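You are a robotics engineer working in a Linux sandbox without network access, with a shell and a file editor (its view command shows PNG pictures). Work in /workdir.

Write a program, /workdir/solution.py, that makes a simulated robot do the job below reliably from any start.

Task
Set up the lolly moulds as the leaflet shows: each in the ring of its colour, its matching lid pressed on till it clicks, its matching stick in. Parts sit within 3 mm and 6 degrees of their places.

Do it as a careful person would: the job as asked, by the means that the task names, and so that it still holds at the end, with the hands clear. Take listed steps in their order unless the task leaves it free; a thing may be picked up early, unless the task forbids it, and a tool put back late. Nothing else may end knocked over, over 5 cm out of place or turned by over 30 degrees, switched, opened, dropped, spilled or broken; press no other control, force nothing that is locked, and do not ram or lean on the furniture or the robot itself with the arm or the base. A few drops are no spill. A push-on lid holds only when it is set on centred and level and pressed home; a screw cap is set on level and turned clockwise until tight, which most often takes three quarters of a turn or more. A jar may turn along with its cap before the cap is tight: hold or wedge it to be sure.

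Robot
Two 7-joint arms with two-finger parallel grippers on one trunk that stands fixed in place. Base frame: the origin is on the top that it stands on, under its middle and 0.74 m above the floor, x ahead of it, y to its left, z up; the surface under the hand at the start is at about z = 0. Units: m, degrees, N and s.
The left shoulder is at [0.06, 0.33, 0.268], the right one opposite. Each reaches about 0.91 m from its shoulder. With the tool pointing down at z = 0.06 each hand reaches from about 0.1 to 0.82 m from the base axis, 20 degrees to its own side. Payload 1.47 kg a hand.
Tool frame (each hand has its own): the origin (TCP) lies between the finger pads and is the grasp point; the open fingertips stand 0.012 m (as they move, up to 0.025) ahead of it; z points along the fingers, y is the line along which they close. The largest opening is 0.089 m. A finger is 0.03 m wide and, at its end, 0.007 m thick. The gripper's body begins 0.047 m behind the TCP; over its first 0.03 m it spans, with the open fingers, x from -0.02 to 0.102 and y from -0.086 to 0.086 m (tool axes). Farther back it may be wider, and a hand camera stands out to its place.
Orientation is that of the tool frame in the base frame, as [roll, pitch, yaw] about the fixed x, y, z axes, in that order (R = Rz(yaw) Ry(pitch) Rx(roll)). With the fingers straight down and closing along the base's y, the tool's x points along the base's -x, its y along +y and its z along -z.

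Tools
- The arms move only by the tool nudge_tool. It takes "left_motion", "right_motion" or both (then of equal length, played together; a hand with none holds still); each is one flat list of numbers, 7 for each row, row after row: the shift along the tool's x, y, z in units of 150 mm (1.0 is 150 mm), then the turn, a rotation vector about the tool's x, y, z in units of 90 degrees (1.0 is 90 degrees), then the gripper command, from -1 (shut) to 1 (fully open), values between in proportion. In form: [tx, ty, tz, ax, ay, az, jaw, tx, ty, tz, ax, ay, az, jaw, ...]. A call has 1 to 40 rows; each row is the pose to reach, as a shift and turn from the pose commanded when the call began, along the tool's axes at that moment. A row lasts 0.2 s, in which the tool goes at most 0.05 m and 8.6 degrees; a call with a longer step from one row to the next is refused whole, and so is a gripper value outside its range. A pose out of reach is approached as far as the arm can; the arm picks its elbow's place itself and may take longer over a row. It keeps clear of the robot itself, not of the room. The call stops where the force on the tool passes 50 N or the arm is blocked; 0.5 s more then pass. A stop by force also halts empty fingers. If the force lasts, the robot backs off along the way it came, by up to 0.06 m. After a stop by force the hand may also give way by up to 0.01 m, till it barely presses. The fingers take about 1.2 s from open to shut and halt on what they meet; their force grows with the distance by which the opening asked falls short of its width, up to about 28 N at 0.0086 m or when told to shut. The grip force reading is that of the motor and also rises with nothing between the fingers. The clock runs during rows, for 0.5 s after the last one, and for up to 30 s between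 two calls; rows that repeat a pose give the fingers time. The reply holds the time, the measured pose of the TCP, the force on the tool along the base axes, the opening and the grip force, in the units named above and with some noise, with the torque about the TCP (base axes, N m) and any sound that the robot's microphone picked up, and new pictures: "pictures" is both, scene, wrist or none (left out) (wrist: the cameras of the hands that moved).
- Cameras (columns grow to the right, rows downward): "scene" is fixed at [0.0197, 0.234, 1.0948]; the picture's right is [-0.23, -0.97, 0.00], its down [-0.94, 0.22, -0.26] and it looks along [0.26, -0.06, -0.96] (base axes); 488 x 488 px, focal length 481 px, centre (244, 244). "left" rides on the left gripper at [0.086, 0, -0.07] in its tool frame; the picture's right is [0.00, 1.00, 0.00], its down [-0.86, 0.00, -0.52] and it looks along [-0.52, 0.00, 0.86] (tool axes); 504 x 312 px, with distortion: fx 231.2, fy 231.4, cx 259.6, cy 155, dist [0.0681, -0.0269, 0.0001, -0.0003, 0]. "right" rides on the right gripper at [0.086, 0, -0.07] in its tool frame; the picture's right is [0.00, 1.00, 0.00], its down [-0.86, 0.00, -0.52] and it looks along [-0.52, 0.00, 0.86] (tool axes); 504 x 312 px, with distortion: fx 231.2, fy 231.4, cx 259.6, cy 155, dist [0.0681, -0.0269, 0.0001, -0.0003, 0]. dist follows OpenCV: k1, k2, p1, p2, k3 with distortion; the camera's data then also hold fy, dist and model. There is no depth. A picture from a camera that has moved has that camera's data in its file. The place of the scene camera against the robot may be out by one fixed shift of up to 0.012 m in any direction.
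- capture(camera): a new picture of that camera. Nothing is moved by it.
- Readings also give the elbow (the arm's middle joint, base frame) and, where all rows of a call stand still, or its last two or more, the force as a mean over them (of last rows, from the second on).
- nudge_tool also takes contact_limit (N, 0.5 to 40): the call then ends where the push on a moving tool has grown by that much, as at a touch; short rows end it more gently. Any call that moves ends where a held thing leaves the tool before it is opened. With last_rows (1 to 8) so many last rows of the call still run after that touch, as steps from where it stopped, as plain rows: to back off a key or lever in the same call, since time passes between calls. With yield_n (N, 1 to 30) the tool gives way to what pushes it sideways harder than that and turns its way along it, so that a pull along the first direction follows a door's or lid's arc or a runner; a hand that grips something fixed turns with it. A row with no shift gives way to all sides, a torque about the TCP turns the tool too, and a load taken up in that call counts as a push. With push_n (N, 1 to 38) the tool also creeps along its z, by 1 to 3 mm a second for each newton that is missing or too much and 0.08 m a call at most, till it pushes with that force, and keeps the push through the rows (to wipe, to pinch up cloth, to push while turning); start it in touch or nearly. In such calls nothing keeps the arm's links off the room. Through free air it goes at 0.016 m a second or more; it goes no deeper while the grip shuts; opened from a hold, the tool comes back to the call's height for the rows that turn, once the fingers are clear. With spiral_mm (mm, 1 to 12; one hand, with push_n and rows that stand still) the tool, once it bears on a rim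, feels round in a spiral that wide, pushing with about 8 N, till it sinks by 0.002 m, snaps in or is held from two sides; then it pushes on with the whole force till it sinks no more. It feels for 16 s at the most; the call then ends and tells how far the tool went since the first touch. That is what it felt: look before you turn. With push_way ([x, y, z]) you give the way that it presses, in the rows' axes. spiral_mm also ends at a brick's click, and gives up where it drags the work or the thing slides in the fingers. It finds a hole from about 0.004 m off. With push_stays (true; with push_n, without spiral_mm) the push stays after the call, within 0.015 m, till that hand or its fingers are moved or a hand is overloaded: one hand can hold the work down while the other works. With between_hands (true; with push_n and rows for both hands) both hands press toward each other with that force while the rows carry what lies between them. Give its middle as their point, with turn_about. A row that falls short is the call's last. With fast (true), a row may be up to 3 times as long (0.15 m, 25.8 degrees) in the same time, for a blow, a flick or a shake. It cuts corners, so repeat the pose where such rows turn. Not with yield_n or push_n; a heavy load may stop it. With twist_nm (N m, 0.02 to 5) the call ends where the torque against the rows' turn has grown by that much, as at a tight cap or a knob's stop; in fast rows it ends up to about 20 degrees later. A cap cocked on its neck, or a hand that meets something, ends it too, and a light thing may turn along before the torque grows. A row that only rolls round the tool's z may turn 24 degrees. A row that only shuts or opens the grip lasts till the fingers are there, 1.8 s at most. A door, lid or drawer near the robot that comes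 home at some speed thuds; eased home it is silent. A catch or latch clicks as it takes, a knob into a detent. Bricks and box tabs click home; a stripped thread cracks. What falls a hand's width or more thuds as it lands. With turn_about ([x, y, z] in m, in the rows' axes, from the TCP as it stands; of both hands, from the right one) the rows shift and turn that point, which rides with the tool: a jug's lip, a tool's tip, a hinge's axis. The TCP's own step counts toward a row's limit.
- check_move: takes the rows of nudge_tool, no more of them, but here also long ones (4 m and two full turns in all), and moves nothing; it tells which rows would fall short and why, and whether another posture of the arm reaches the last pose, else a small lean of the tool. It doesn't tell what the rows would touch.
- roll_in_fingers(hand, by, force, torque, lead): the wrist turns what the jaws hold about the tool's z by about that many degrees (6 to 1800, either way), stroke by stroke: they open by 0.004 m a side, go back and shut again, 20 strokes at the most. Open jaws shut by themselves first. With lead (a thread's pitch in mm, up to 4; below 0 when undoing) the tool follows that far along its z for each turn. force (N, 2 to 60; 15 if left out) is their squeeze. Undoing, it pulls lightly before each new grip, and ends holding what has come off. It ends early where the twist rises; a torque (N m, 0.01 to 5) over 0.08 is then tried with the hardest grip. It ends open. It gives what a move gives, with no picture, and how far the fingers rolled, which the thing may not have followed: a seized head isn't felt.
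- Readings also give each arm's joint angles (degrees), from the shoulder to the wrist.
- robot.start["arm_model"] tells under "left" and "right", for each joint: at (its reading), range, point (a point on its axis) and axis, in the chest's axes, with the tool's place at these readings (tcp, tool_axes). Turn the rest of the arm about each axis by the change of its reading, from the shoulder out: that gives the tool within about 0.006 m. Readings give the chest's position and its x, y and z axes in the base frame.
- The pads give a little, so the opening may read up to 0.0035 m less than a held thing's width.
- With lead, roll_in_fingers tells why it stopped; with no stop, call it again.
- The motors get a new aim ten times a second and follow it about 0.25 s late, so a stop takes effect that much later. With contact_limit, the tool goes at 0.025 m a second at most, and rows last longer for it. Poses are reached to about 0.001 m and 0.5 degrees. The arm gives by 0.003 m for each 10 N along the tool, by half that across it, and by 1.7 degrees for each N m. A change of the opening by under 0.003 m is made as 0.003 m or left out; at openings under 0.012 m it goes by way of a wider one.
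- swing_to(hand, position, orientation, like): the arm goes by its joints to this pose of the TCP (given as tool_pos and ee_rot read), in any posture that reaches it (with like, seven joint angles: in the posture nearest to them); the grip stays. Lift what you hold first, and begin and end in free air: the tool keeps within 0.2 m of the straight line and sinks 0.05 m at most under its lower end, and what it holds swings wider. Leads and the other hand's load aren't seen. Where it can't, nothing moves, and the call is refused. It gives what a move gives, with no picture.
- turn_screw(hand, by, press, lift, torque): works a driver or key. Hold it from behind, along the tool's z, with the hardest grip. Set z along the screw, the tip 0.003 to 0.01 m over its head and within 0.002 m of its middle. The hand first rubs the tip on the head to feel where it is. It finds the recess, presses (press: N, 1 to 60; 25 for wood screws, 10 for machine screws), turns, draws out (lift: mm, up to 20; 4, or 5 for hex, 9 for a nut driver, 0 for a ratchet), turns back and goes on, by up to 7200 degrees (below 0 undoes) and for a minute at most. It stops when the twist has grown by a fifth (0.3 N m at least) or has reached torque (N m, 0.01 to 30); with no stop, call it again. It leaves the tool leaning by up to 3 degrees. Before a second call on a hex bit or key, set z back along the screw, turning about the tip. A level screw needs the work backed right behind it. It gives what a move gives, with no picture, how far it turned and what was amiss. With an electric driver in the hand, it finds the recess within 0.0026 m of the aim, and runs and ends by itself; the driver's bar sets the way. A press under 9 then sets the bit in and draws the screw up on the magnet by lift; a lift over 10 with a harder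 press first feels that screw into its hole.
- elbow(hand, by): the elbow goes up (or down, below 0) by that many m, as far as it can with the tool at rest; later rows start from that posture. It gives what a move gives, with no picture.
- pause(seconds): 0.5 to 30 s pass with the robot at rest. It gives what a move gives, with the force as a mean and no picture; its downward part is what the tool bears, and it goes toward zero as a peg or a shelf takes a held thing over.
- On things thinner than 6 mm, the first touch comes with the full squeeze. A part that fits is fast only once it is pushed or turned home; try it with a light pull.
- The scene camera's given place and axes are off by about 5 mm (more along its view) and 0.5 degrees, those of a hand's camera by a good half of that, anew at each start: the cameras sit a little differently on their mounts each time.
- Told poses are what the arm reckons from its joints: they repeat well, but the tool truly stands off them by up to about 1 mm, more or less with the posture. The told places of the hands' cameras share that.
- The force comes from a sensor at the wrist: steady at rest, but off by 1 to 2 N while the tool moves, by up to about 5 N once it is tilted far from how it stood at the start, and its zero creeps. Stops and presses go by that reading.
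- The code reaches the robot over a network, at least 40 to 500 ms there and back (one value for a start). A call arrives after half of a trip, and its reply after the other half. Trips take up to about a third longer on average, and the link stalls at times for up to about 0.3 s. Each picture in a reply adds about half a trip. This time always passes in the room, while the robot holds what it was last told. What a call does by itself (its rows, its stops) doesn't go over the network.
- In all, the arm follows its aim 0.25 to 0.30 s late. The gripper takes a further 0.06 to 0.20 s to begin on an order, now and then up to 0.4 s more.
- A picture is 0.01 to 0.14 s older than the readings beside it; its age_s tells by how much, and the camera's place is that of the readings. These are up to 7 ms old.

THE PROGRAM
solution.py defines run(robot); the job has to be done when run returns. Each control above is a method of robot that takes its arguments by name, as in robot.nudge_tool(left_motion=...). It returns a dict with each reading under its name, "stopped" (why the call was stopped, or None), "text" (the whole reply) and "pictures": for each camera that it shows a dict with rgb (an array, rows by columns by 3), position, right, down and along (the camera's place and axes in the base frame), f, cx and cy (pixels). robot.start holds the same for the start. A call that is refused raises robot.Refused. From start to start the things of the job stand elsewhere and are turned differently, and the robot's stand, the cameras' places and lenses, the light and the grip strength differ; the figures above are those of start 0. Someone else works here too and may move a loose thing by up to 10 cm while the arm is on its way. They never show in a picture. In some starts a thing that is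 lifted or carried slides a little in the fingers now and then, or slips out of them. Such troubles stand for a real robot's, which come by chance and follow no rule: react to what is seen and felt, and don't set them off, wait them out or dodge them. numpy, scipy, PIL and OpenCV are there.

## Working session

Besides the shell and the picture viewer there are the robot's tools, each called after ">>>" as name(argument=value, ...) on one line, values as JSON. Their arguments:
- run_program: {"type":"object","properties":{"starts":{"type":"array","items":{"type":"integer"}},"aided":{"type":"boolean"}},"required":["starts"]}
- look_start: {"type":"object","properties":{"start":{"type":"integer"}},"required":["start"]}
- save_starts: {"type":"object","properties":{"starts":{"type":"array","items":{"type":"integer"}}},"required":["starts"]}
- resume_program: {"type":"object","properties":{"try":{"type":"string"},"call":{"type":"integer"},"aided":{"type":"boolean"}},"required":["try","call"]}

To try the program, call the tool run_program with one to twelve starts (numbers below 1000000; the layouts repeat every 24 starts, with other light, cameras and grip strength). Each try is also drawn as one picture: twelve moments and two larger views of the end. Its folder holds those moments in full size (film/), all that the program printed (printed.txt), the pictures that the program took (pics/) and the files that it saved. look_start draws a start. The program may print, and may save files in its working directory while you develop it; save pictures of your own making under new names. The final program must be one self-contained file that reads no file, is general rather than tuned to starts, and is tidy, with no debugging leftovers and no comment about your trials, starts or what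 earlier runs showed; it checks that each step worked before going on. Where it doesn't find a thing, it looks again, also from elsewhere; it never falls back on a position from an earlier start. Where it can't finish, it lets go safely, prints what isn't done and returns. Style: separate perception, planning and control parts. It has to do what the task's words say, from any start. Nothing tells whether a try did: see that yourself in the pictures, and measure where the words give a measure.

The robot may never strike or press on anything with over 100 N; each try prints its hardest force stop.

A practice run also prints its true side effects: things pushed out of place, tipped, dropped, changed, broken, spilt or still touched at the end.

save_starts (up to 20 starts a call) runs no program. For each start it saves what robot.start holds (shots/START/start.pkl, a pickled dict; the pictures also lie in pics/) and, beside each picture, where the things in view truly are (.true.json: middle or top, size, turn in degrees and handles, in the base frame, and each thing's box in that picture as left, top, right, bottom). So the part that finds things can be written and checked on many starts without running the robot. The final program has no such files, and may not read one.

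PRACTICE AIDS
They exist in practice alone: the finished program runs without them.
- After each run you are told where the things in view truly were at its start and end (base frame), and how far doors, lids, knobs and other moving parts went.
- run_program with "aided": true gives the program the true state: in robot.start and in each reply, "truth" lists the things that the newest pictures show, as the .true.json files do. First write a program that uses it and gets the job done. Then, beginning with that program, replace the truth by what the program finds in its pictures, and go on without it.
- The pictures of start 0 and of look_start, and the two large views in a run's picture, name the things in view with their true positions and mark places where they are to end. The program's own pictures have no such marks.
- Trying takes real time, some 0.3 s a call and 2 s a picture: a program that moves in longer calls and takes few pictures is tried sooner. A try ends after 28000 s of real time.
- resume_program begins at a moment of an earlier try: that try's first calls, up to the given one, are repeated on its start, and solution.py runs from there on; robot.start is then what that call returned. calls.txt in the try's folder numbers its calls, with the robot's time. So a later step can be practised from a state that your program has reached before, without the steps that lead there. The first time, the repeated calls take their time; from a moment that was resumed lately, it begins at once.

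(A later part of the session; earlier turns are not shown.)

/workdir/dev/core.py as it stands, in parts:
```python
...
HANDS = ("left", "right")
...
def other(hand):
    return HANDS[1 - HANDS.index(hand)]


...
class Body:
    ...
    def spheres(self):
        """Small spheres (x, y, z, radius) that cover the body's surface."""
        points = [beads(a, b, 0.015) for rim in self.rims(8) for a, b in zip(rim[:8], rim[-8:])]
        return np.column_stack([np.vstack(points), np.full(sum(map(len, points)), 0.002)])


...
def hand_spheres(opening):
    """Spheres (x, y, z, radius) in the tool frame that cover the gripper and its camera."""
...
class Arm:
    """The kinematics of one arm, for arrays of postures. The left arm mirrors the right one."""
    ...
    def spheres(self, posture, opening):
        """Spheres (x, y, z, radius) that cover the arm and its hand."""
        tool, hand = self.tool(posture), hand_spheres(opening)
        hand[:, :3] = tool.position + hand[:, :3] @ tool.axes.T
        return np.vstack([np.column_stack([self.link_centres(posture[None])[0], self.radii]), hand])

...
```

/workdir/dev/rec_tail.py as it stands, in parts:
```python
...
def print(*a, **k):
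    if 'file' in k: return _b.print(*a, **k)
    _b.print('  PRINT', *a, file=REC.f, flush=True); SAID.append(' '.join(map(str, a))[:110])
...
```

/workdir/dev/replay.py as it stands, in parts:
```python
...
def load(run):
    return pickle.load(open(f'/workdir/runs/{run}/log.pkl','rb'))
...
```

```bash
cd /workdir; sed -n 330,640p src/20_perception.py; cat dev/rec_tail.py; cat dev/ed.py; cat dev/sum.sh
```

```text
    sight = hidden == 0
    for _ in range(3):
        moments = cv2.moments(view.silhouette(body) & sight, True)
        if not 0.4 < blob.sum() / (moments["m00"] + 1) < 2.0:
            return body, 0.0
        now = view.at_height(np.array([moments["m10"], moments["m01"]]) / moments["m00"], height)
        if now is None:
            return body, 0.0
        body = body.placed(body.foot + target - now, body.axis)
    shown = (view.silhouette(body) > 0) & sight
    in_sight = view.shows(view.project(np.vstack(body.rims(12))), hidden).mean()
    return body, (shown & blob).sum() / (shown | blob).sum() * min(1.0, 0.4 + 0.75 * in_sight)


def resting(name, colour):
    """The thing as it stands before the job, somewhere on the table, as far as it can be seen."""
    return Body(SHOWN_AT_FIRST[name], colour, REST_HEIGHT[name] * UP)


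def colour_share(view, body, world):
    """The share of the body's silhouette that has its colour, or None if it is mostly out of sight."""
    if not view.frames(body):
        return None
    hidden = view.hidden_for(body, world)
    if view.shows(view.project(np.vstack(body.rims(12))), hidden).mean() < 0.7:
        return None
    shown = (view.silhouette(body) > 0) & (hidden == 0)
    return (view.strengths[body.colour][shown] > COLOUR_LIMITS[body.colour][2][0]).mean() if shown.sum() > 60 else None


def on_table(view, point, world, in_holder=False):
    """Whether something seen there can be a thing on the table, rather than a drawing in the leaflet."""
    x, y, z = point
    borne = z < 0.06 or any(box_distance(point, box) < 0.08 for box in world.furniture())
    return (-0.25 < x < 0.78 and abs(y) < 0.9 and -0.01 < z < 0.15 and (borne or in_holder)
            and world.leaflet_distance(beads(view.position, point, 0.01)).min() > 0)


def find(views, models, world):
    """Of some upright things of one colour, the one that the pictures bear out best, at its place; or None."""
    colour, sightings = models[0].colour, []
    for index, view in enumerate(views):
        hidden = hidden_by_kin(view, colour, world)
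        for level in COLOUR_LIMITS[colour][2]:
            for (blob, middle), model in product(blobs(view, colour, hidden, level), models):
                body, overlap = match_blob(view, blob, middle, model, hidden)
                if overlap > 0.55 and on_table(view, body.middle, world, body.shape is STICK_HEAD):
                    sightings.append((overlap, index, body))
    best, most = None, 0.2
    for own, _, body in sightings:
        evidence = 0.01 * own
        for index, view in enumerate(views):
            overlaps = [overlap for overlap, where, same in sightings if where == index
                        and same.shape is body.shape and np.linalg.norm(same.foot - body.foot) < 0.015]
            if overlaps:
                evidence += max(overlaps) - 0.55
            else:
                share = colour_share(view, body, world)
                evidence -= 0.12 if share is not None and share < 0.3 else 0.0
        if evidence > most:
            best, most = body, evidence
    return best


def stand_rings(sighted):
    """Snaps six sighted rings to the stand's grid; None if they do not form it."""
    if any(ring is None for ring in sighted):
        return None
    frame = row_frame([ring.foot for ring in sighted])
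    local = (np.array([ring.foot for ring in sighted]) - frame.position) @ frame.axes
    grid = np.column_stack([np.round(local[:, 0] / RING_PITCH) * RING_PITCH,
                            np.sign(local[:, 1]) * RING_PITCH / 2, np.full(len(local), STAND_SIZE[2])])
    if np.abs(grid - local).max() > 0.012 or len(set(map(tuple, grid))) < len(sighted):
        return None
    return [ring.placed(frame.position + frame.axes @ spot) for ring, spot in zip(sighted, grid)]


def take_stock(views, world):
    """Looks in the pictures for all that is missing and stands upright."""
    if not world.rings():
        world.put(*stand_rings([find(views, [resting("ring", colour)], world) for colour in COLOURS]) or ())
    for colour in COLOURS:
        models = [resting(name, colour) for name in WHOLE if (name, colour) not in world.bodies]
        while models and (body := find(views, models, world)):
            models = [model for model in models if model.shape is not body.shape]
            world.put(body)
            log('found', body.key, (body.foot * 1000).round(), len(views))  # DEV


def review(view, world, held):
    """Brings the places of the loose parts up to date with a picture; True if one is seen to have moved."""
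    parts = [part for part in world.loose() if part.key != held]
    for part in parts:
        share = colour_share(view, part, world)
        if share is not None and share < 0.55:
            log('gone', part.key, (part.foot * 1000).round(), round(share, 2))  # DEV
            world.lose(part)
    take_stock([view], world)
    return any(np.linalg.norm(world.bodies.get(part.key, part).foot - part.foot) > 0.008 for part in parts)


def sits(views, part, world):
    """Whether the pictures show a part at its seat; None if too little of it would be in sight to tell."""
    part = part.shown_as(SHOWN_SEATED[part.name])
    fit = refine(views, [part], 0.05 * ON_TABLE, world, (4, 2))
    log('placed', part.key, ((fit.bodies[0].foot - part.foot) * 1000).round(1), round(fit.support, 2), fit.in_sight)  # DEV
    if fit.in_sight < 15:
        return None
    return bool(fit.support > 0.5 and np.linalg.norm(fit.bodies[0].foot - part.foot) < 0.003)


def fit_held(view, part, grip_height, world):
    """How a part sits in the tool frame: as before, unless it is clearly seen to have slid or swung."""
    tool = view.tool
    expected = part.shown_as(SHOWN_HELD[part.name]).carried(tool)
    freedoms, pivot = (IN_FINGERS.reshape(-1, 3) @ tool.axes.T).reshape(-1, 6), expected.at(grip_height + 0.005)
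    fit = refine([view], [expected], freedoms, world, (12, 8, 5, 3, 2), pivot)
    seen = fit.bodies[0].shown_as(part.shape).carried(tool.inverse())
    slid = (np.abs(seen.foot - part.foot) > LEAST_SLIDE).any()
    log('load', part.key, ((seen.foot - part.foot) * 1000).round(1), np.degrees(seen.axis - part.axis).round(1), round(fit.support, 2), fit.in_sight, 'SLID' * bool(slid))  # DEV
    return seen if slid and fit.support > 0.6 else part


def crossings(views, patches, world):
    """The points over the table where the sight lines to patches in two pictures meet."""
    lines = [(view, view.rays(middle)[0]) for view, found in zip(views, patches) for _, middle in found]
    points = []
    for (one, ray), (another, other_ray) in combinations(lines, 2):
        if one is not another and angle_between(ray, other_ray) > 0.15:
            far = np.linalg.lstsq(np.column_stack([ray, -other_ray]), another.position - one.position, rcond=None)[0]
            near, other_near = one.position + far[0] * ray, another.position + far[1] * other_ray
            point = (near + other_near) / 2
            if (np.linalg.norm(near - other_near) < 0.02 and on_table(one, point, world)
                    and all(np.linalg.norm(point - known) > 0.025 for known in points)):
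                points.append(point)
    return points


def probes(views, patches, body, world):
    """Sight lines through the patches near a body and through a band round them.

    Gives their origins, their ways and weights that add up to 1 inside the patches and to -1 outside.
    """
    origins, ways, signs = [np.zeros((0, 3))], [np.zeros((0, 3))], []
    for view, found in zip(views, patches):
        mask = np.zeros_like(view.hidden)
        for blob, middle in found:
            if np.linalg.norm(np.cross(body.middle - view.position, view.rays(middle)[0])) < 0.055:
                mask |= blob
        if mask.any():
            away = cv2.distanceTransform(1 - mask, cv2.DIST_L2, 3)
            for sign, area in ((1, mask), (-1, (away > 1) & (away < 7) & (view.hidden_for(body, world) == 0))):
                pixels = np.argwhere(area)[:, ::-1]
                pixels = pixels[np.random.default_rng(0).permutation(len(pixels))[:130]]
                if len(pixels):
                    origins.append(np.tile(view.position, (len(pixels), 1)))
                    ways.append(view.rays(pixels))
                    signs += [sign] * len(pixels)
    signs = np.array(signs)
    return np.vstack(origins), np.vstack(ways), signs / np.where(signs > 0, (signs > 0).sum(), (signs < 0).sum())


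def pierced(shape, feet, axes, origins, ways):
    """For each pose of a shape, which of some lines pass through it."""
    slope = axes @ ways.T + 1e-9
    start = axes @ origins.T - (feet * axes).sum(1)[:, None]
    along = (origins * ways).sum(1) - feet @ ways.T
    square = (origins ** 2).sum(1) - 2 * feet @ origins.T + (feet ** 2).sum(1)[:, None]
    nearest = start + slope * (start * slope - along) / np.maximum(1 - slope ** 2, 1e-9)
    inside = np.zeros(slope.shape, bool)
    for piece in shape.pieces:
        heights, radii = np.array(piece).T
        height = np.clip(nearest, heights[0], heights[-1])
        far = (height - start) / slope
        inside |= square + far * (2 * along + far) - height ** 2 < np.interp(height, heights, radii) ** 2
    return inside


def fit_anyhow(body, origins, ways, weights):
    """The pose near the body's middle that fills the patches best, by ever finer random trials, with its score."""
    random, half = np.random.default_rng(0), body.height / 2
    middles = body.middle + 0.006 * random.normal(size=(1200, 3))
    axes = unit(random.normal(size=(1200, 3)))
    if body.name == "stick":
        middles -= 0.018 * axes
    for spread in 0.7 ** np.arange(9):
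        scores = pierced(body.shape, middles - half * axes, axes, origins, ways) @ weights
        best = np.argsort(-scores)[:30]
        fitted, score = body.placed(middles[best[0]] - half * axes[best[0]], axes[best[0]]), scores[best[0]]
        steps = spread * random.normal(size=(2, 420, 3)) * (np.arange(420) >= 30)[:, None]
        middles, axes = np.tile(middles[best], (14, 1)) + 0.005 * steps[0], unit(np.tile(axes[best], (14, 1)) + 0.25 * steps[1])
    return fitted, score


def neck_shows(views, lid):
    """Whether the dark hole of a lid's neck is where this pose has it."""
    ratios = []
    for view in views:
        spots = np.vstack([lid.at(lid.height), lid.at(0.014) + 0.7 * (lid.rims(12)[0][:12] - lid.foot)])
        if view.faces(spots).all() and view.shows(view.project(spots)).all():
            brightness = view.sample(view.rgb, view.project(spots)).sum(-1).ravel()
            ratios.append(brightness[0] / (np.median(brightness[1:]) + 1))
    log('neck', np.round(ratios, 2))  # DEV
    return bool(ratios) and np.median(ratios) < 0.62


def facing(views, lid):
    """A lid's outline is alike from both sides; the hole in its neck tells which side is up."""
    turned = lid.placed(lid.at(0.014), -lid.axis)
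    upper, lower = (lid, turned) if lid.axis[2] > 0 else (turned, lid)
    if abs(lid.axis[2]) < 0.5:
        return lid
    return upper if neck_shows(views, upper) else lower


def find_anyhow(views, key, world):
    """A part in whatever pose it has come to rest, from pictures taken at several places; or None."""
    name, colour = key
    upright = find(views, [resting(name, colour)], world)
    if upright is not None:
        fit = refine(views, [upright], ON_TABLE, world)
        log('upright', key, (fit.bodies[0].foot * 1000).round(), round(fit.support, 2), fit.in_sight)  # DEV
        if fit.support > 0.8:
            return fit.bodies[0]
    model, best, most = Body(WHOLE[name], colour, np.zeros(3)), None, 0.6
    for level in COLOUR_LIMITS[colour][2]:
        patches = [blobs(view, colour, hidden_by_kin(view, colour, world), level) for view in views]
        for point in crossings(views, patches, world)[:6]:
            body = model.placed(point - model.middle)
            body, score = fit_anyhow(body, *probes(views, patches, body, world))
            log('anyhow', key, level, (body.middle * 1000).round(), round(np.degrees(body.tilt)), round(score, 2))  # DEV
            if score > most:
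                best, most = body, score
    if best is not None:
        best = refine(views, [best], ANYHOW, world, (4, 2, 2)).bodies[0]
        best = facing(views, best) if name == "lid" else best
        best = best.placed(best.middle - best.height / 2 * UP) if best.tilt < 0.06 else best
        best = best.placed(best.foot - best.lowest * UP, best.axis) if best.lowest < 0.003 else best
        log('fallen', key, (best.middle * 1000).round(1), best.axis.round(2), round(np.degrees(best.tilt)))  # DEV
    return best


def find_stand(views, world):
    """Moves the stand to where the colours of its rings, moulds and lids show best, up to a hand's length away."""
    middle = world.stand_middle()
    steps, yaws = np.arange(-0.12, 0.121, 0.008), np.radians(np.arange(-36, 37, 6))
    trials = np.array([(x, y, 0, 0, 0, yaw) for x, y, yaw in product(steps, steps, yaws)])
    scores = np.zeros(len(trials))
    for colour in COLOURS:
        top = world.bodies[next((name, colour) for name in ("lid", "mould", "ring")
                                if name == "ring" or (name, colour) in world.seated)]
        centre = top.at(top.shape.pieces[0][-1][0])
        points = centre + 0.85 * (top.rims(8)[0][-8:] - centre) - middle
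        points = points @ about(2, trials[:, 5]).transpose(0, 2, 1) + middle + trials[:, None, :3]
        for view in views:
            pixels = view.project(points)
            strengths = view.sample(cv2.blur(view.strengths[colour], (5, 5)), pixels)
            scores += (np.minimum(strengths, 0.4) * view.shows(pixels)).mean(1)
    fit = refine(views, twisted(world.stand(), trials[scores.argmax()], middle), TURNING_ON_TABLE, world, (10, 5, 2))
    log('stand search', (trials[scores.argmax()] * 1000).round(), round(fit.support, 2), fit.in_sight)  # DEV
    if fit.support > 0.6:
        world.put(*fit.bodies)


def table_map(views):
    """A grid on the table's plane: near 1 where a picture shows bare table, 0 where all show something
    else, and NaN out of sight. The table has a warmer tint than the wall, the floor and the leaflet.
    """
    grid = np.stack(np.meshgrid(MAP_X, MAP_Y, 0.0, indexing="ij"), -1)[:, :, 0]
    cells = np.full(grid.shape[:2], np.nan)
    for view in views:
        pixels = view.project(grid)
        rgb = view.sample(cv2.GaussianBlur(view.rgb, (0, 0), 1.5), pixels)
        warmth = (rgb[..., 0] + rgb[..., 1] - 2 * rgb[..., 2]) / (rgb.sum(-1) + 1)
        in_sight = view.shows(pixels) & view.faces(grid)
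        warmth = cv2.morphologyEx(np.where(in_sight & (warmth < 0.2), warmth, -1), cv2.MORPH_OPEN, np.ones((5, 5)))
        middle = warmth[np.ix_((MAP_X > 0.15) & (MAP_X < 0.5), np.abs(MAP_Y) < 0.42)]
        if (middle > -1).sum() > 500:
            bare = np.clip(1 + (warmth - np.percentile(middle[middle > -1], 65)) / 0.045, 0, 1)
            cells = np.fmax(cells, np.where(in_sight, bare, np.nan))
    return cells


def measure_room(views, world):
    """Places the wall at the table's right edge, and the leaflet where it covers the table."""
    cells = table_map(views)
    table = (cells[(MAP_X > 0.1) & (MAP_X < 0.7)] > 0.5).sum(0) > 15
    world.wall = MAP_Y[~table & (MAP_Y < -0.3)].max(initial=MAP_Y[0])
    along = np.linspace(-1, 1, 21) * (LEAFLET_WIDTH / 2 - 0.005)
    inside = [(depth, y) for depth in (0.005, 0.015) for y in along]
    inside += [(depth, y) for depth in (0.07, 0.1, 0.13) for y in along[4:-4]]
    outside = [(depth, y) for depth in (-0.005, -0.015) for y in along]
    outside += [(depth, side * (LEAFLET_WIDTH / 2 + 0.012)) for depth in (0.0, 0.01, 0.02) for side in (1, -1)]
    best = 0.4
    for yaw in np.radians(np.arange(-20, 21, 2)):
        kernel = np.zeros((121, 121), np.float32)
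        for points, sign in ((outside, 1), (inside, -1)):
            spots = np.round(np.array(points) @ about(2, yaw)[:2, :2].T / MAP_CELL).astype(int) + 60
            np.add.at(kernel, tuple(spots.T), sign / len(points))
        scores = cv2.filter2D(np.nan_to_num(cells, nan=0.5), -1, kernel) * ((MAP_X > 0.35) & (MAP_X < 0.68))[:, None]
        if scores.max() > best:
            best = scores.max()
            row, column = np.unravel_index(scores.argmax(), scores.shape)
            frame = Pose(np.array([MAP_X[row], MAP_Y[column], 0.0]), about(2, yaw))
            likely = MAP_Y[(scores > best - 0.04).any(0)] - MAP_Y[column]
            world.leaflet = frame.shifted(frame.axes[:, 1] * (likely[0] + likely[-1]) / 2)
            world.leaflet_width = LEAFLET_WIDTH + likely[-1] - likely[0]
    log('room', round(world.wall, 3), world.leaflet.position.round(3), round(np.degrees(np.arcsin(world.leaflet.axes[1, 0]))), round(float(best), 2), round(world.leaflet_width, 3))  # DEV


# ---- development recorder ----
import pickle as _pickle, traceback as _tb, time as _time
_run = run
class _Rec:
    def __init__(s, r):
        s._r = r; s.start = r.start; s.Refused = r.Refused; s.log = [('start', {}, r.start)]
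        s.f = open('calls.log', 'w'); s.n = 0; s.t = _time.process_time()
    def __getattr__(s, name):
        def call(**k):
            s.n += 1; cpu = _time.process_time() - s.t
            hand = k.get('hand') or k.get('camera') or ('left' if 'left_motion' in k else 'right')
            o = {a: (b if 'motion' not in a else len(b) // 7) for a, b in k.items() if a not in ('hand', 'like', 'orientation', 'position')}
            try:
                r = getattr(s._r, name)(**k)
            except s.Refused as e:
                s.log.append((name, k, 'REFUSED ' + str(e))); print(s.n, 'REFUSED', name, e, file=s.f, flush=True); s.t = _time.process_time(); raise
            s.log.append((name, k, r))
            ex = {a: b for a, b in r.items() if not a.startswith(('left_', 'right_', 'chest', 'time', 'text', 'pictures', 'truth', 'stopped', 'taken', 'head pan')) and 'allow' not in a}
            dq = ''
            if 'like' in k and not r['stopped']:
                d = np.abs(np.array(k['like']) - r[hand + '_joint angles']).max()
                if d > 3: dq = ' LIKE-OFF %s %s' % (np.round(k['like']), r[hand + '_joint angles'])
            st = (r.get('stopped') or '').replace('the force on the tool changed by as much as was asked', 'TOUCH').split('; the commanded')[0]
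            print(s.n, r.get('time'), 'cpu%.1f' % cpu, name[:5], hand, o, r.get(hand + '_tool_pos'), r.get(hand + '_gripper_width'), r.get(hand + '_ft_force'), st, ex or '', dq, file=s.f, flush=True)
            if (st and 'TOUCH' not in st) or any(a != 'heard' or b != 'snap' for a, b in ex.items() if 'so far' not in a and 'first touch' not in a): print('  NOTE call', s.n, r.get('time'), st, ex, file=s.f)
            s.t = _time.process_time()
            return r
        return call
def log(*words):
    print('     ', *words, file=REC.f, flush=True)
import builtins as _b
def print(*a, **k):
    if 'file' in k: return _b.print(*a, **k)
    _b.print('  PRINT', *a, file=REC.f, flush=True); SAID.append(' '.join(map(str, a))[:110])
SAID = []
def run(robot):
    global REC
    REC = r = _Rec(robot)
    try:
        _run(r)
    except Exception:
        print(_tb.format_exc(), file=r.f); print('CRASH', _tb.format_exc()[-100:])
    finally:
        _b.print(len(SAID), 'lines; last:', SAID[-1] if SAID else '')
        _pickle.dump(r.log, open('log.pkl', 'wb'))
def sub(p,*pairs):
    p='/workdir/src/'+{'m':'10_model','v':'20_perception','p':'30_planning','c':'40_control','j':'50_job'}[p]+'.py'
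    s=open(p).read()
    for pair in pairs:
        if len(pair)==2:
            a,b=pair; assert a in s,(p,a); s=s.replace(a,b)
        else:
            a,e,b=pair; i=s.index(a); j=s.index(e,i+1) if e else len(s); s=s[:i]+b+s[j:]
    open(p,'w').write(s)
#!/bin/bash
# summary of the runs whose number is given
for d in $(ls -d /workdir/runs/$1_start* | sort -t t -k3 -n); do echo "## $(basename $d)"; grep -E "PRINT|NOTE|REFUSED|gone|no route|fallen|neck|SLID|Traceback" $d/calls.log | cut -c1-${2:-170} | head -${3:-25}; done
```

```bash
cd /workdir; sed -i "s/'c':'40_control',/'c':'40_control','o':'45_motion',/" dev/ed.py; for s in 16 17 19 20 22 23; do echo "## $s"; grep -E "PRINT|REFUSED|special" runs/016_start$s/calls.log | cut -c1-330 | awk '!seen[substr($0,8,90)]++' | head -7; done; cat dev/t_self2.py; cat dev/t_swings.py; cat dev/gather.py
```

```text
## 16
      special ('lid', 'green') [ 0.087 -0.231 -0.   ] left 0 -22 False
125 REFUSED swing_to it found no way there; nothing moved
  PRINT swing failed left [ 74.  40.   1.  62.  -0.  79. 120.] [ 72.   8.   8. 118.  25.  43. 108.] [ 74.  40.   1.  62.  -0.  79. 120.]
  PRINT swing failed left [ 74.  40.   1.  62.  -0.  79. 120.] [ 57.   9.  23. 119.  22.  43. 110.] [ 74.  40.   1.  62.  -0.  79. 120.]
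  PRINT swing failed left [ 74.  40.   1.  62.  -0.  79. 120.] [ 18.  18.  65. 119.   3.  40. 123.] [ 74.  40.   1.  62.  -0.  79. 120.]
  PRINT swing failed left [ 47.  17.  27.  99.  12.  55. 121.] [ 43.   6.  39. 124.  17.  35. 129.] [ 47.  17.  27.  99.  12.  55. 121.]
  PRINT swing failed left [ 47.  17.  27.  99.  12.  55. 121.] [ 70.   5.  12. 124.  22.  35. 126.] [ 47.  17.  27.  99.  12.  55. 121.]
## 17
      special ('mould', 'yellow') [ 0.383  0.267 -0.   ] left 1 0 True
      special ('mould', 'blue') [0.178 0.325 0.   ] left 1 0 True
  PRINT blue mould: a move fell short
      special ('mould', 'blue') [0.178 0.327 0.   ] left 1 0 True
      special ('mould', 'red') [ 0.207  0.391 -0.   ] left 1 0 True
      special ('lid', 'yellow') [0.305 0.256 0.   ] left 1 0 True
254 REFUSED swing_to it found no way there; nothing moved
## 19
  PRINT swing failed left [ 17.  10.  -7.  47.   1. 123.  -1.] [150. -93. -37. 157. -41. 111.  15.] [144. -89. -36. 158. -39. 107.  11.]
      special ('lid', 'red') [ 0.11  -0.222 -0.   ] right 1 0 True
160 REFUSED swing_to it found no way there; nothing moved
  PRINT swing failed right [ 86. -41. -11. 158. 125. -32. -97.] [  97.  -42.  -17.  158.  168.  -63. -120.] [ 86. -41. -11. 158. 125. -32. -97.]
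  PRINT swing failed right [ 86. -41. -11. 158. 125. -32. -97.] [ 116.  -48.  -25.  160.  160.  -67. -103.] [ 86. -41. -11. 158. 125. -32. -97.]
  PRINT swing failed right [ 86. -41. -11. 158. 125. -32. -97.] [123. -51. -28. 160. 157. -69. -97.] [ 86. -41. -11. 158. 125. -32. -97.]
  PRINT swing failed right [ 86. -41. -11. 158. 125. -32. -97.] [  96.  -42.  -16.  158.  168.  -63. -135.] [ 86. -41. -11. 158. 125. -32. -97.]
## 20
      special ('mould', 'red') [ 0.076  0.186 -0.   ] left 1 0 True
  PRINT purple mould: stopped (left hand): the held thing left the tool; the commanded pose is now the measured one
      special ('mould', 'purple') [0.336 0.318 0.02 ] left 0 -35 True
      special ('mould', 'green') [ 0.164  0.366 -0.   ] left 1 0 True
105 REFUSED swing_to it found no way there; nothing moved
  PRINT swing failed left [  3. -39.  -1. 149. 130. -32. -86.] [  12.  -46.  -14.  154.  170.  -72. -129.] [  3. -39.  -1. 149. 130. -32. -86.]
  PRINT swing failed left [  3. -39.  -1. 149. 130. -32. -86.] [  18.  -47.  -16.  154.  168.  -72. -110.] [  3. -39.  -1. 149. 130. -32. -86.]
## 22
  PRINT blue mould: stopped in row 5 (right hand): the held thing left the tool; the commanded pose is now the measured one
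      special ('mould', 'green') [ 0.125  0.226 -0.   ] left 1 0 True
  PRINT green mould: a move fell short
      special ('mould', 'green') [ 0.124  0.226 -0.   ] left 1 0 True
      special ('mould', 'green') [ 0.124  0.227 -0.   ] left 1 0 True
  PRINT Not done: green mould, green lid, green stick
## 23
  PRINT purple mould: something has been moved
  PRINT orange mould: something has been moved
  PRINT red mould: out of reach for now
      special ('lid', 'green') [ 0.053 -0.222 -0.   ] right 1 0 True
144 REFUSED swing_to it found no way there; nothing moved
  PRINT swing failed right [102. -34. -10. 139. 135. -30. -95.] [ 125.  -45.  -15.  160.  168.  -64. -121.] [102. -34. -10. 139. 135. -30. -95.]
  PRINT swing failed right [102. -34. -10. 139. 135. -30. -95.] [ 141.  -49.  -22.  161.  162.  -67. -107.] [102. -34. -10. 139. 135. -30. -95.]
from replay import *
import glob,os
def feats(arm,Q,w=0.05):
    C=arm.link_centres(Q); P,A=arm.tools(Q); g=hand_spheres(w); H=P[:,None]+g[:,:3]@A.transpose(0,2,1)
    G={str(l):(C[:,arm.links==l],arm.radii[arm.links==l]) for l in range(7)}
    cam=g[:,0]>0.05; fing=g[:,2]>-0.055
    G['h']=(H[:,~cam&~fing],g[~cam&~fing,3]); G['c']=(H[:,cam],g[cam,3]); G['f']=(H[:,fing],g[fing,3]); G['m']=(np.tile(MAST[:,:3],(len(Q),1,1)),MAST[:,3])
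    G['s']=(C[:,arm.links<3],arm.radii[arm.links<3])
    F={a+b:sphere_gaps(*G[a],*G[b]) for a,b in ['5s','6s','hs','cs','fs','4m','5m','6m','hm','cm','fm']}
    for a in '56hcf': F[a+'p']=(box_distance(G[a][0],MAST_PLATE)-G[a][1]).min(1)
    return F
out=[]
for f in sorted(glob.glob('moves/*.pkl')):
    st,rows=pickle.load(open(f,'rb')); arms={h:Arm(h,st['arm_model'][h],st['chest position']) for h in HANDS}
    seen={True:[],False:[]}
    for r in rows:
        good=r['ok'] and not r['body']
        if not good and f[6:9]=='013': continue
        q=r['b'] if r['ok'] else r['like']
        if q is None or any(np.abs(q-s).max()<0.35 for s in seen[good]): continue
        F={k:int(v[0]*1000) for k,v in feats(arms[r['h']],q[None],r['w']).items()}
        if good and min(F.values())>32: continue
        seen[good].append(q)
        out.append((good,min(F,key=F.get)[1],min(F.values()),f[6:-4].replace('start',''),r['n'],r['name'][0],r['h'][0],'BODY' if r['body'] else 'L' if r['laden'] else '-',np.degrees(q).round().astype(int).tolist(),(arms[r['h']].tool(q).position*1000).astype(int).tolist(),' '.join(f'{k}:{v}' for k,v in F.items() if v<55)))
for o in sorted(out,key=lambda o:o[:3]): print('ok ' if o[0] else 'BAD',*[str(x).replace(',','') for x in o[3:]])
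from replay import *
import glob,os
R=[]
for f in sorted(glob.glob('moves/%s*.pkl'%(sys.argv[1] if len(sys.argv)>1 else ''))):
    st,rows=pickle.load(open(f,'rb')); arms={h:Arm(h,st['arm_model'][h],st['chest position']) for h in HANDS}; seen=[]
    for r in rows:
        if r['name']!='swing_to' or not r['laden']: continue
        a,b=r['a'],r['like']; key=np.append(a,b)
        if any(np.abs(key-s).max()<0.2 for s in seen): continue
        seen.append(key)
        q=a+np.linspace(0,1,31)[:,None]*(b-a); P,A=arms[r['h']].tools(q)
        up=A[0].T@UP; tl=np.degrees(np.arccos(np.clip((A@up)[:,2],-1,1)))
        R.append((r['ok'],round(tl.max()-tl[-1],1),round(tl[-1],1),f[6:-4].replace('start',''),r['n'],np.degrees(a).round().astype(int).tolist(),np.degrees(b).round().astype(int).tolist(),'sink',round(P[[0,-1],2].min()-P[:,2].min(),3),'off',round(np.degrees(np.abs(r['b']-b).max())) if r['ok'] else ''))
ok=sorted([r for r in R if r[0]],key=lambda r:-r[1]); print(len(ok),'ok')
for r in ok[:8]+[r for r in ok if r[2]>5][:8]: print(*[str(x).replace(',','') for x in r])
bad=sorted([r for r in R if not r[0]],key=lambda r:r[1]); print('refused excess tilts',[r[1].item() for r in bad])
for r in [r for r in bad if r[3]>'016'][:26]: print(*[str(x).replace(',','') for x in r])
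from replay import *
import glob,os
# compact per-run records of swings and postures
os.makedirs('moves',exist_ok=True)
for d in sorted(glob.glob('/workdir/runs/*_start*')):
    run=os.path.basename(d)
    if int(run[:3])<12 or os.path.exists(f'moves/{run}.pkl') or not os.path.exists(d+'/log.pkl'): continue
    log=load(run); start={k:v for k,v in log[0][2].items() if k not in('pictures',)}; rd=dict(start); rows=[]
    for n,(name,k,r) in enumerate(log):
        if name in('swing_to','nudge_tool'):
            h=k.get('hand') or ('left' if 'left_motion' in k else 'right')
            ok=not isinstance(r,str)
            rows.append(dict(n=n,name=name,h=h,a=np.radians(rd[h+'_joint angles']),o=np.radians(rd[other(h)+'_joint angles']),w=rd[h+'_gripper_width'],laden=rd[h+'_finger_force']>10,ok=ok,like=np.radians(k['like']) if 'like' in k else None,b=np.radians(r[h+'_joint angles']) if ok else None,body=ok and "robot's body" in str(r.get('text'))))
        if not isinstance(r,str): rd={**rd,**{x:y for x,y in r.items() if y is not None}}
    pickle.dump((start,rows),open(f'moves/{run}.pkl','wb'))
```

```bash
cd /workdir/dev; python3 gather.py; python3 t_self2.py | cut -c1-190
```

```text
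BAD 016_21 92 s l L [-22 15 106 121 164 -64 -103] [146 40 225] 
BAD 016_21 89 s l L [-23 13 107 121 166 -64 -60] [146 39 225] 
BAD 016_21 94 s l L [-7 37 108 124 143 -73 -33] [146 39 225] 
BAD 016_21 481 s r L [35 -31 25 154 -9 49 -103] [277 -74 187] 
BAD 016_16 129 s l - [43 6 39 124 17 35 129] [102 -204 188] 
BAD 016_16 131 s l - [93 5 -11 124 25 36 124] [102 -204 188] 
BAD 016_16 125 s l - [72 8 8 118 25 43 108] [108 -209 188] 
BAD 016_16 127 s l - [18 18 65 119 3 40 123] [108 -209 188] 
BAD 016_16 284 s l - [7 33 80 118 -22 43 141] [108 -209 188] 
BAD 016_21 432 s r L [127 13 -80 121 11 92 -5] [250 -79 184] 
BAD 016_21 405 s r L [47 3 3 121 3 91 5] [250 -79 185] 
BAD 016_21 406 s r L [88 3 -38 121 4 91 3] [250 -79 185] 
BAD 016_21 513 s r L [110 -20 -53 134 -15 79 8] [250 -85 187] 
BAD 016_21 553 s l L [87 10 -21 111 -5 78 -23] [259 -52 187] 
BAD 016_21 457 s r L [28 -14 26 135 -1 76 -22] [255 -87 188] 
BAD 016_20 107 s l - [26 -49 -19 155 165 -74 -103] [163 365 224] hs:18 fs:13
BAD 016_23 144 s r - [125 -45 -15 160 168 -64 -121] [52 -221 184] 6s:46 hs:13 fs:23
BAD 016_23 147 s r - [154 -54 -27 162 157 -70 -95] [52 -221 184] 6s:46 hs:13 fs:23
BAD 016_20 110 s l - [44 -56 -25 156 159 -78 -161] [163 365 224] hs:24 fs:20
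BAD 016_19 283 s r - [96 -42 -16 158 168 -63 165] [109 -222 184] 6s:54 hs:22 fs:30
BAD 016_19 160 s r - [97 -42 -17 158 168 -63 -120] [109 -222 184] 6s:54 hs:23 fs:33
BAD 016_19 162 s r - [123 -51 -28 160 157 -69 -97] [109 -222 184] 6s:54 hs:23 fs:33
BAD 016_19 275 s r - [116 -48 -25 160 160 -67 -163] [109 -222 184] 6s:54 hs:25 fs:40
BAD 016_20 105 s l - [12 -46 -14 154 170 -72 -129] [163 365 224] hs:26 fs:28
BAD 016_20 111 s l - [48 -57 -26 156 158 -79 -98] [163 365 224] hs:26 fs:28
BAD 016_17 86 n l BODY [39 -45 -17 154 167 -71 -119] [177 325 220] hs:30 fs:28
BAD 016_19 246 s r - [-16 -42 -21 157 165 -63 -115] [133 -433 184] hs:31 fs:41
BAD 016_16 192 s r - [-5 -41 -20 157 165 -63 -118] [154 -416 184] hs:33 fs:44
BAD 016_22 67 n l BODY [94 -44 -17 154 167 -70 -124] [124 226 217] hs:35 fs:37
BAD 016_17 254 s l L [108 -46 -25 159 160 -65 -142] [124 223 184] hs:36
BAD 016_21 216 s r L [1 -40 45 149 11 74 -59] [259 -168 187] 
BAD 016_21 482 s r L [-16 -28 63 134 18 81 -27] [250 -85 187] 
BAD 016_21 214 s r L [37 -35 14 155 -12 66 -66] [269 -165 187] 
BAD 016_21 213 s r L [61 -28 -10 148 -17 76 -31] [260 -168 187] 
ok  016_4 171 s r L [48 -16 44 142 166 -59 -130] [135 -136 190] 5m:12
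ok  016_15 187 s r L [108 -16 -8 129 159 -68 -27] [108 -73 267] 5m:29
ok  013_8 37 n r L [76 -21 6 155 3 46 94] [109 -13 129] fp:16
ok  016_8 38 n r L [77 -21 4 155 2 46 94] [109 -12 132] fp:16
ok  016_8 179 n r L [20 20 73 126 156 -51 93] [107 -11 131] cm:17 fp:16
ok  015_2 279 n r - [45 15 25 132 18 63 -152] [106 10 60] cm:50 fm:23 hp:37 cp:30 fp:17
ok  016_14 176 n r - [64 5 11 142 24 48 41] [95 25 60] fm:27 hp:24 fp:21
ok  016_21 228 n r L [90 -8 18 167 -57 62 155] [159 -111 71] 5m:44 6m:37 hm:52 6p:54 hp:22 fp:49
ok  016_14 170 n r - [88 6 -1 142 0 32 12] [80 75 58] hm:47 fm:31 hp:24 fp:37
ok  016_22 269 n l - [89 9 2 137 0 34 46] [56 -98 58] 6m:53 fm:40 hp:27 fp:25
ok  016_16 83 n l - [75 -18 5 156 2 41 78] [116 14 108] hp:53 fp:26
ok  016_17 128 n l L [50 -48 30 177 29 50 -68] [126 129 86] 5s:39 6s:43 cp:29
ok  013_6 37 n r L [70 -22 9 156 5 46 90] [124 -19 129] fp:32
ok  016_17 326 n r L [136 48 -80 111 -128 -69 141] [109 64 131] 4m:35 fp:32
ok  016_17 392 n l L [73 -32 7 163 4 49 -29] [109 64 126] fp:32
ok  016_19 48 n r - [80 -4 0 149 0 35 80] [124 33 80] hp:36 fp:32
ok  016_21 104 n l L [12 25 75 133 146 -45 95] [147 39 86] cm:51 hp:53 cp:32 fp:43
ok  016_4 178 n r L [-1 22 90 137 150 -48 -99] [126 -58 111] hp:50 fp:32
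ok  016_15 84 s l - [122 -41 -25 149 163 -70 -26] [95 185 224] hs:37 cs:53 fs:25
ok  013_2 56 s l - [123 -42 -32 148 158 -71 -45] [126 182 224] hs:38 fs:26
ok  013_8 82 s l - [115 -41 -24 150 163 -70 -93] [110 193 224] hs:37 fs:26
ok  016_19 248 s r - [-8 -44 -25 158 161 -65 -93] [134 -434 185] hs:26 fs:33
ok  013_13 69 s l - [130 -46 -22 152 163 -72 -105] [72 203 224] hs:32 fs:27
ok  016_16 194 s r - [5 -44 -25 158 161 -65 -94] [154 -415 184] hs:27 fs:34
ok  013_3 50 s l - [85 -42 -18 151 167 -70 166] [145 230 224] hs:35 fs:29
ok  016_17 83 s l - [39 -45 -17 153 167 -71 -119] [178 325 224] hs:32 fs:29
ok  016_20 34 s l - [125 -40 -22 150 165 -69 -22] [75 185 224] hs:39 cs:38 fs:29
ok  016_8 93 s l - [120 -43 -26 150 161 -71 -13] [110 193 224] hs:39 cs:38 fs:30
ok  016_16 197 n r - [10 -24 -37 169 153 -34 -92] [153 -416 58] 6s:33 hs:31 fs:33
ok  016_19 251 n r - [-4 -24 -37 169 154 -34 -91] [132 -435 59] 6s:34 hs:31 fs:33
ok  013_12 46 n l - [127 -30 -28 164 161 -45 -139] [70 194 108] 6s:43 hs:32
ok  013_13 72 n l - [130 -35 -30 166 158 -48 -104] [73 203 109] 6s:34 hs:32 fs:35
ok  016_14 40 s l - [126 -40 -24 149 163 -69 -22] [82 181 224] hs:42 cs:47 fs:32
```

```bash
cd /workdir/dev; cat layouts.py t_choose.py; cat > t_other.py <<'EOF'
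from replay import *
import glob,os
out=[]
for f in sorted(glob.glob('moves/*.pkl')):
    st,rows=pickle.load(open(f,'rb')); arms={h:Arm(h,st['arm_model'][h],st['chest position']) for h in HANDS}
    seen={True:[],False:[]}
    for r in rows:
        good=r['ok'] and not r['body']
        if not good and (f[6:9]=='013' or r['laden']): continue
        q=r['b'] if r['ok'] else r['like']
        if q is None or any(np.abs(q-s).max()<0.35 for s in seen[good]): continue
        A=arms[r['h']].spheres(q,r['w']); B=arms[other(r['h'])].spheres(r['o'],0.089)
        D=np.linalg.norm(A[:,None,:3]-B[:,:3],axis=2)-A[:,3:]-B[:,3]
        i,j=np.unravel_index(D.argmin(),D.shape)
        if D.min()>0.06: continue
        seen[good].append(q)
        L=lambda a,i: a.links[i] if i<len(a.links) else hand_spheres(r['w'])[i-len(a.links)].round(3).tolist()
        out.append((good,int(D.min()*1000),f[6:-4],r['n'],L(arms[r['h']],i),L(arms[r['h']],j),(B[j,:3]*1000).round()))
for o in sorted(out,key=lambda o:o[:2])[:30]: print(*o)
print(np.degrees(arms['right'].low),np.degrees(arms['right'].high))
EOF
python3 t_other.py
```

```text
from replay import *
import glob,os,re
def survey_world(run):
    """World after the survey, cached."""
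    f=f'/workdir/dev/cache/{run}.pkl'
    if os.path.exists(f): return pickle.load(open(f,'rb'))
    log=load(run); txt=open(f'/workdir/runs/{run}/calls.log').read()
    last=int(re.findall(r'^(\d+) ',txt[:txt.index('== (')],re.M)[-1])
    vs,c=views_of(log[:last+1]); w=World(); measure_room(vs[:6],w); take_stock(vs,w)
    for h in HANDS: calibrate(c[h],[v for v in vs if v.hand==h],w)
    take_stock(vs,w)
    st={k:v for k,v in log[0][2].items() if k!='pictures'}
    os.makedirs('/workdir/dev/cache',exist_ok=True); pickle.dump((w,st),open(f,'wb')); return w,st
def latest():
    d={}
    for r in sorted(glob.glob('/workdir/runs/*_start*/calls.log')):
        run=r.split('/')[-2]
        if int(run[:3])>=12 and '== (' in open(r).read(): d.setdefault(int(run.split('start')[1])%24,run)
    return d
from layouts import *
from multiprocessing import Pool
import time
def go(a):
    s,run=a; w,st=survey_world(run); out=[]
    arms={h:Arm(h,st['arm_model'][h],st['chest position']) for h in HANDS}
    P=Planner(w,arms,lambda h:PARK)
    out.append(f'{s} stand {w.stand_middle()[:2].round(2)} wall {w.wall:.2f} missing {w.missing()}')
    for name in WHOLE:
        for c in COLOURS:
            if (name,c) not in w.bodies: continue
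            part=w.bodies[name,c]; t=time.time(); p=P.choose(part,'right'); t=time.time()-t
            if p is None: out.append(f'   {name} {c} {part.foot[:2].round(2)} NONE {t:.0f}s')
            elif p.grasp!=GRASPS[name][0] or not P.direct(part) or p.cost>9: out.append(f'   {name} {c} {part.foot[:2].round(2)} {p.hand} w{p.wrist} tilt {np.degrees(p.grasp.tilt):.0f} tip {p.grasp.tip:.3f} cost {p.cost:.1f} direct {bool(P.direct(part))} {t:.0f}s')
            w.put_seated(part)
    return '\n'.join(out)
if __name__=='__main__':
    d=latest(); d={s:r for s,r in sorted(d.items()) if len(sys.argv)<2 or str(s) in sys.argv[1:]}
    with Pool(2) as p:
        for o in p.imap(go,d.items()): print(o,flush=True)
False 18 016_start16 129 [0.0, -0.014, -0.11, 0.039] 2 [  48. -248.  304.]
False 18 016_start16 131 [0.0, -0.014, -0.11, 0.039] 2 [  48. -248.  304.]
False 22 016_start16 125 [0.0, -0.014, -0.11, 0.039] 2 [  48. -248.  304.]
False 22 016_start16 127 [0.0, -0.014, -0.11, 0.039] 2 [  48. -248.  304.]
False 22 016_start16 284 [0.0, -0.014, -0.11, 0.039] 2 [  49. -248.  304.]
True 11 016_start4 157 [0.011, 0.032, 0.018, 0.004] 4 [280. 281. 720.]
True 12 016_start16 118 6 3 [ 157. -297.  548.]
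True 13 013_start4 82 6 3 [138. 299. 524.]
True 15 016_start4 124 6 3 [135. 298. 524.]
True 21 016_start4 185 [-0.011, -0.02, 0.009, 0.006] [0.011, 0.019, 0.021, 0.004] [476. 193. 544.]
True 23 016_start18 131 6 2 [ 57. 246. 376.]
True 23 016_start18 184 [0.007, 0.055, -0.04, 0.012] 2 [  40. -251.  268.]
True 24 013_start13 54 6 [-0.011, 0.033, 0.018, 0.004] [454. 197. 545.]
True 24 013_start4 68 6 [0.011, 0.032, 0.018, 0.004] [475. 192. 544.]
True 24 016_start17 267 [-0.011, -0.02, 0.021, 0.004] [-0.007, -0.043, -0.037, 0.012] [ 453. -173.  602.]
True 25 016_start8 188 [-0.011, 0.02, 0.021, 0.004] [0.086, 0.0, -0.073, 0.025] [559. 224. 625.]
True 26 016_start19 91 6 3 [157. 296. 548.]
True 26 016_start4 158 [-0.011, 0.032, 0.018, 0.004] 4 [240. 290. 692.]
True 27 016_start14 363 6 3 [159. 296. 547.]
True 27 016_start21 590 6 2 [  61. -246.  376.]
True 28 016_start15 176 [0.011, -0.032, 0.018, 0.004] 4 [279. 281. 720.]
True 29 016_start15 65 6 [0.011, 0.034, 0.017, 0.004] [475. 192. 544.]
True 29 016_start17 266 [-0.011, 0.02, 0.021, 0.004] [-0.007, -0.043, -0.037, 0.012] [ 453. -173.  602.]
True 29 016_start18 136 6 2 [ 44. 249. 304.]
True 31 016_start16 73 6 3 [ 157. -297.  548.]
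True 32 015_start2 119 [-0.011, -0.033, 0.018, 0.004] [0.086, 0.0, -0.073, 0.025] [ 559. -225.  625.]
True 32 016_start21 369 6 [-0.007, -0.043, -0.037, 0.012] [ 453. -174.  602.]
True 33 013_start9 100 [-0.04, 0.0, -0.165, 0.013] 2 [  61. -246.  376.]
True 34 016_start19 122 [0.086, 0.0, -0.073, 0.025] 2 [  35. -252.  268.]
True 36 015_start2 406 6 [-0.011, -0.018, 0.021, 0.004] [ 454. -197.  543.]
[-175. -116. -175.   -3. -175.  -95. -175.] [175. 118. 175. 181. 175. 178. 175.]
```

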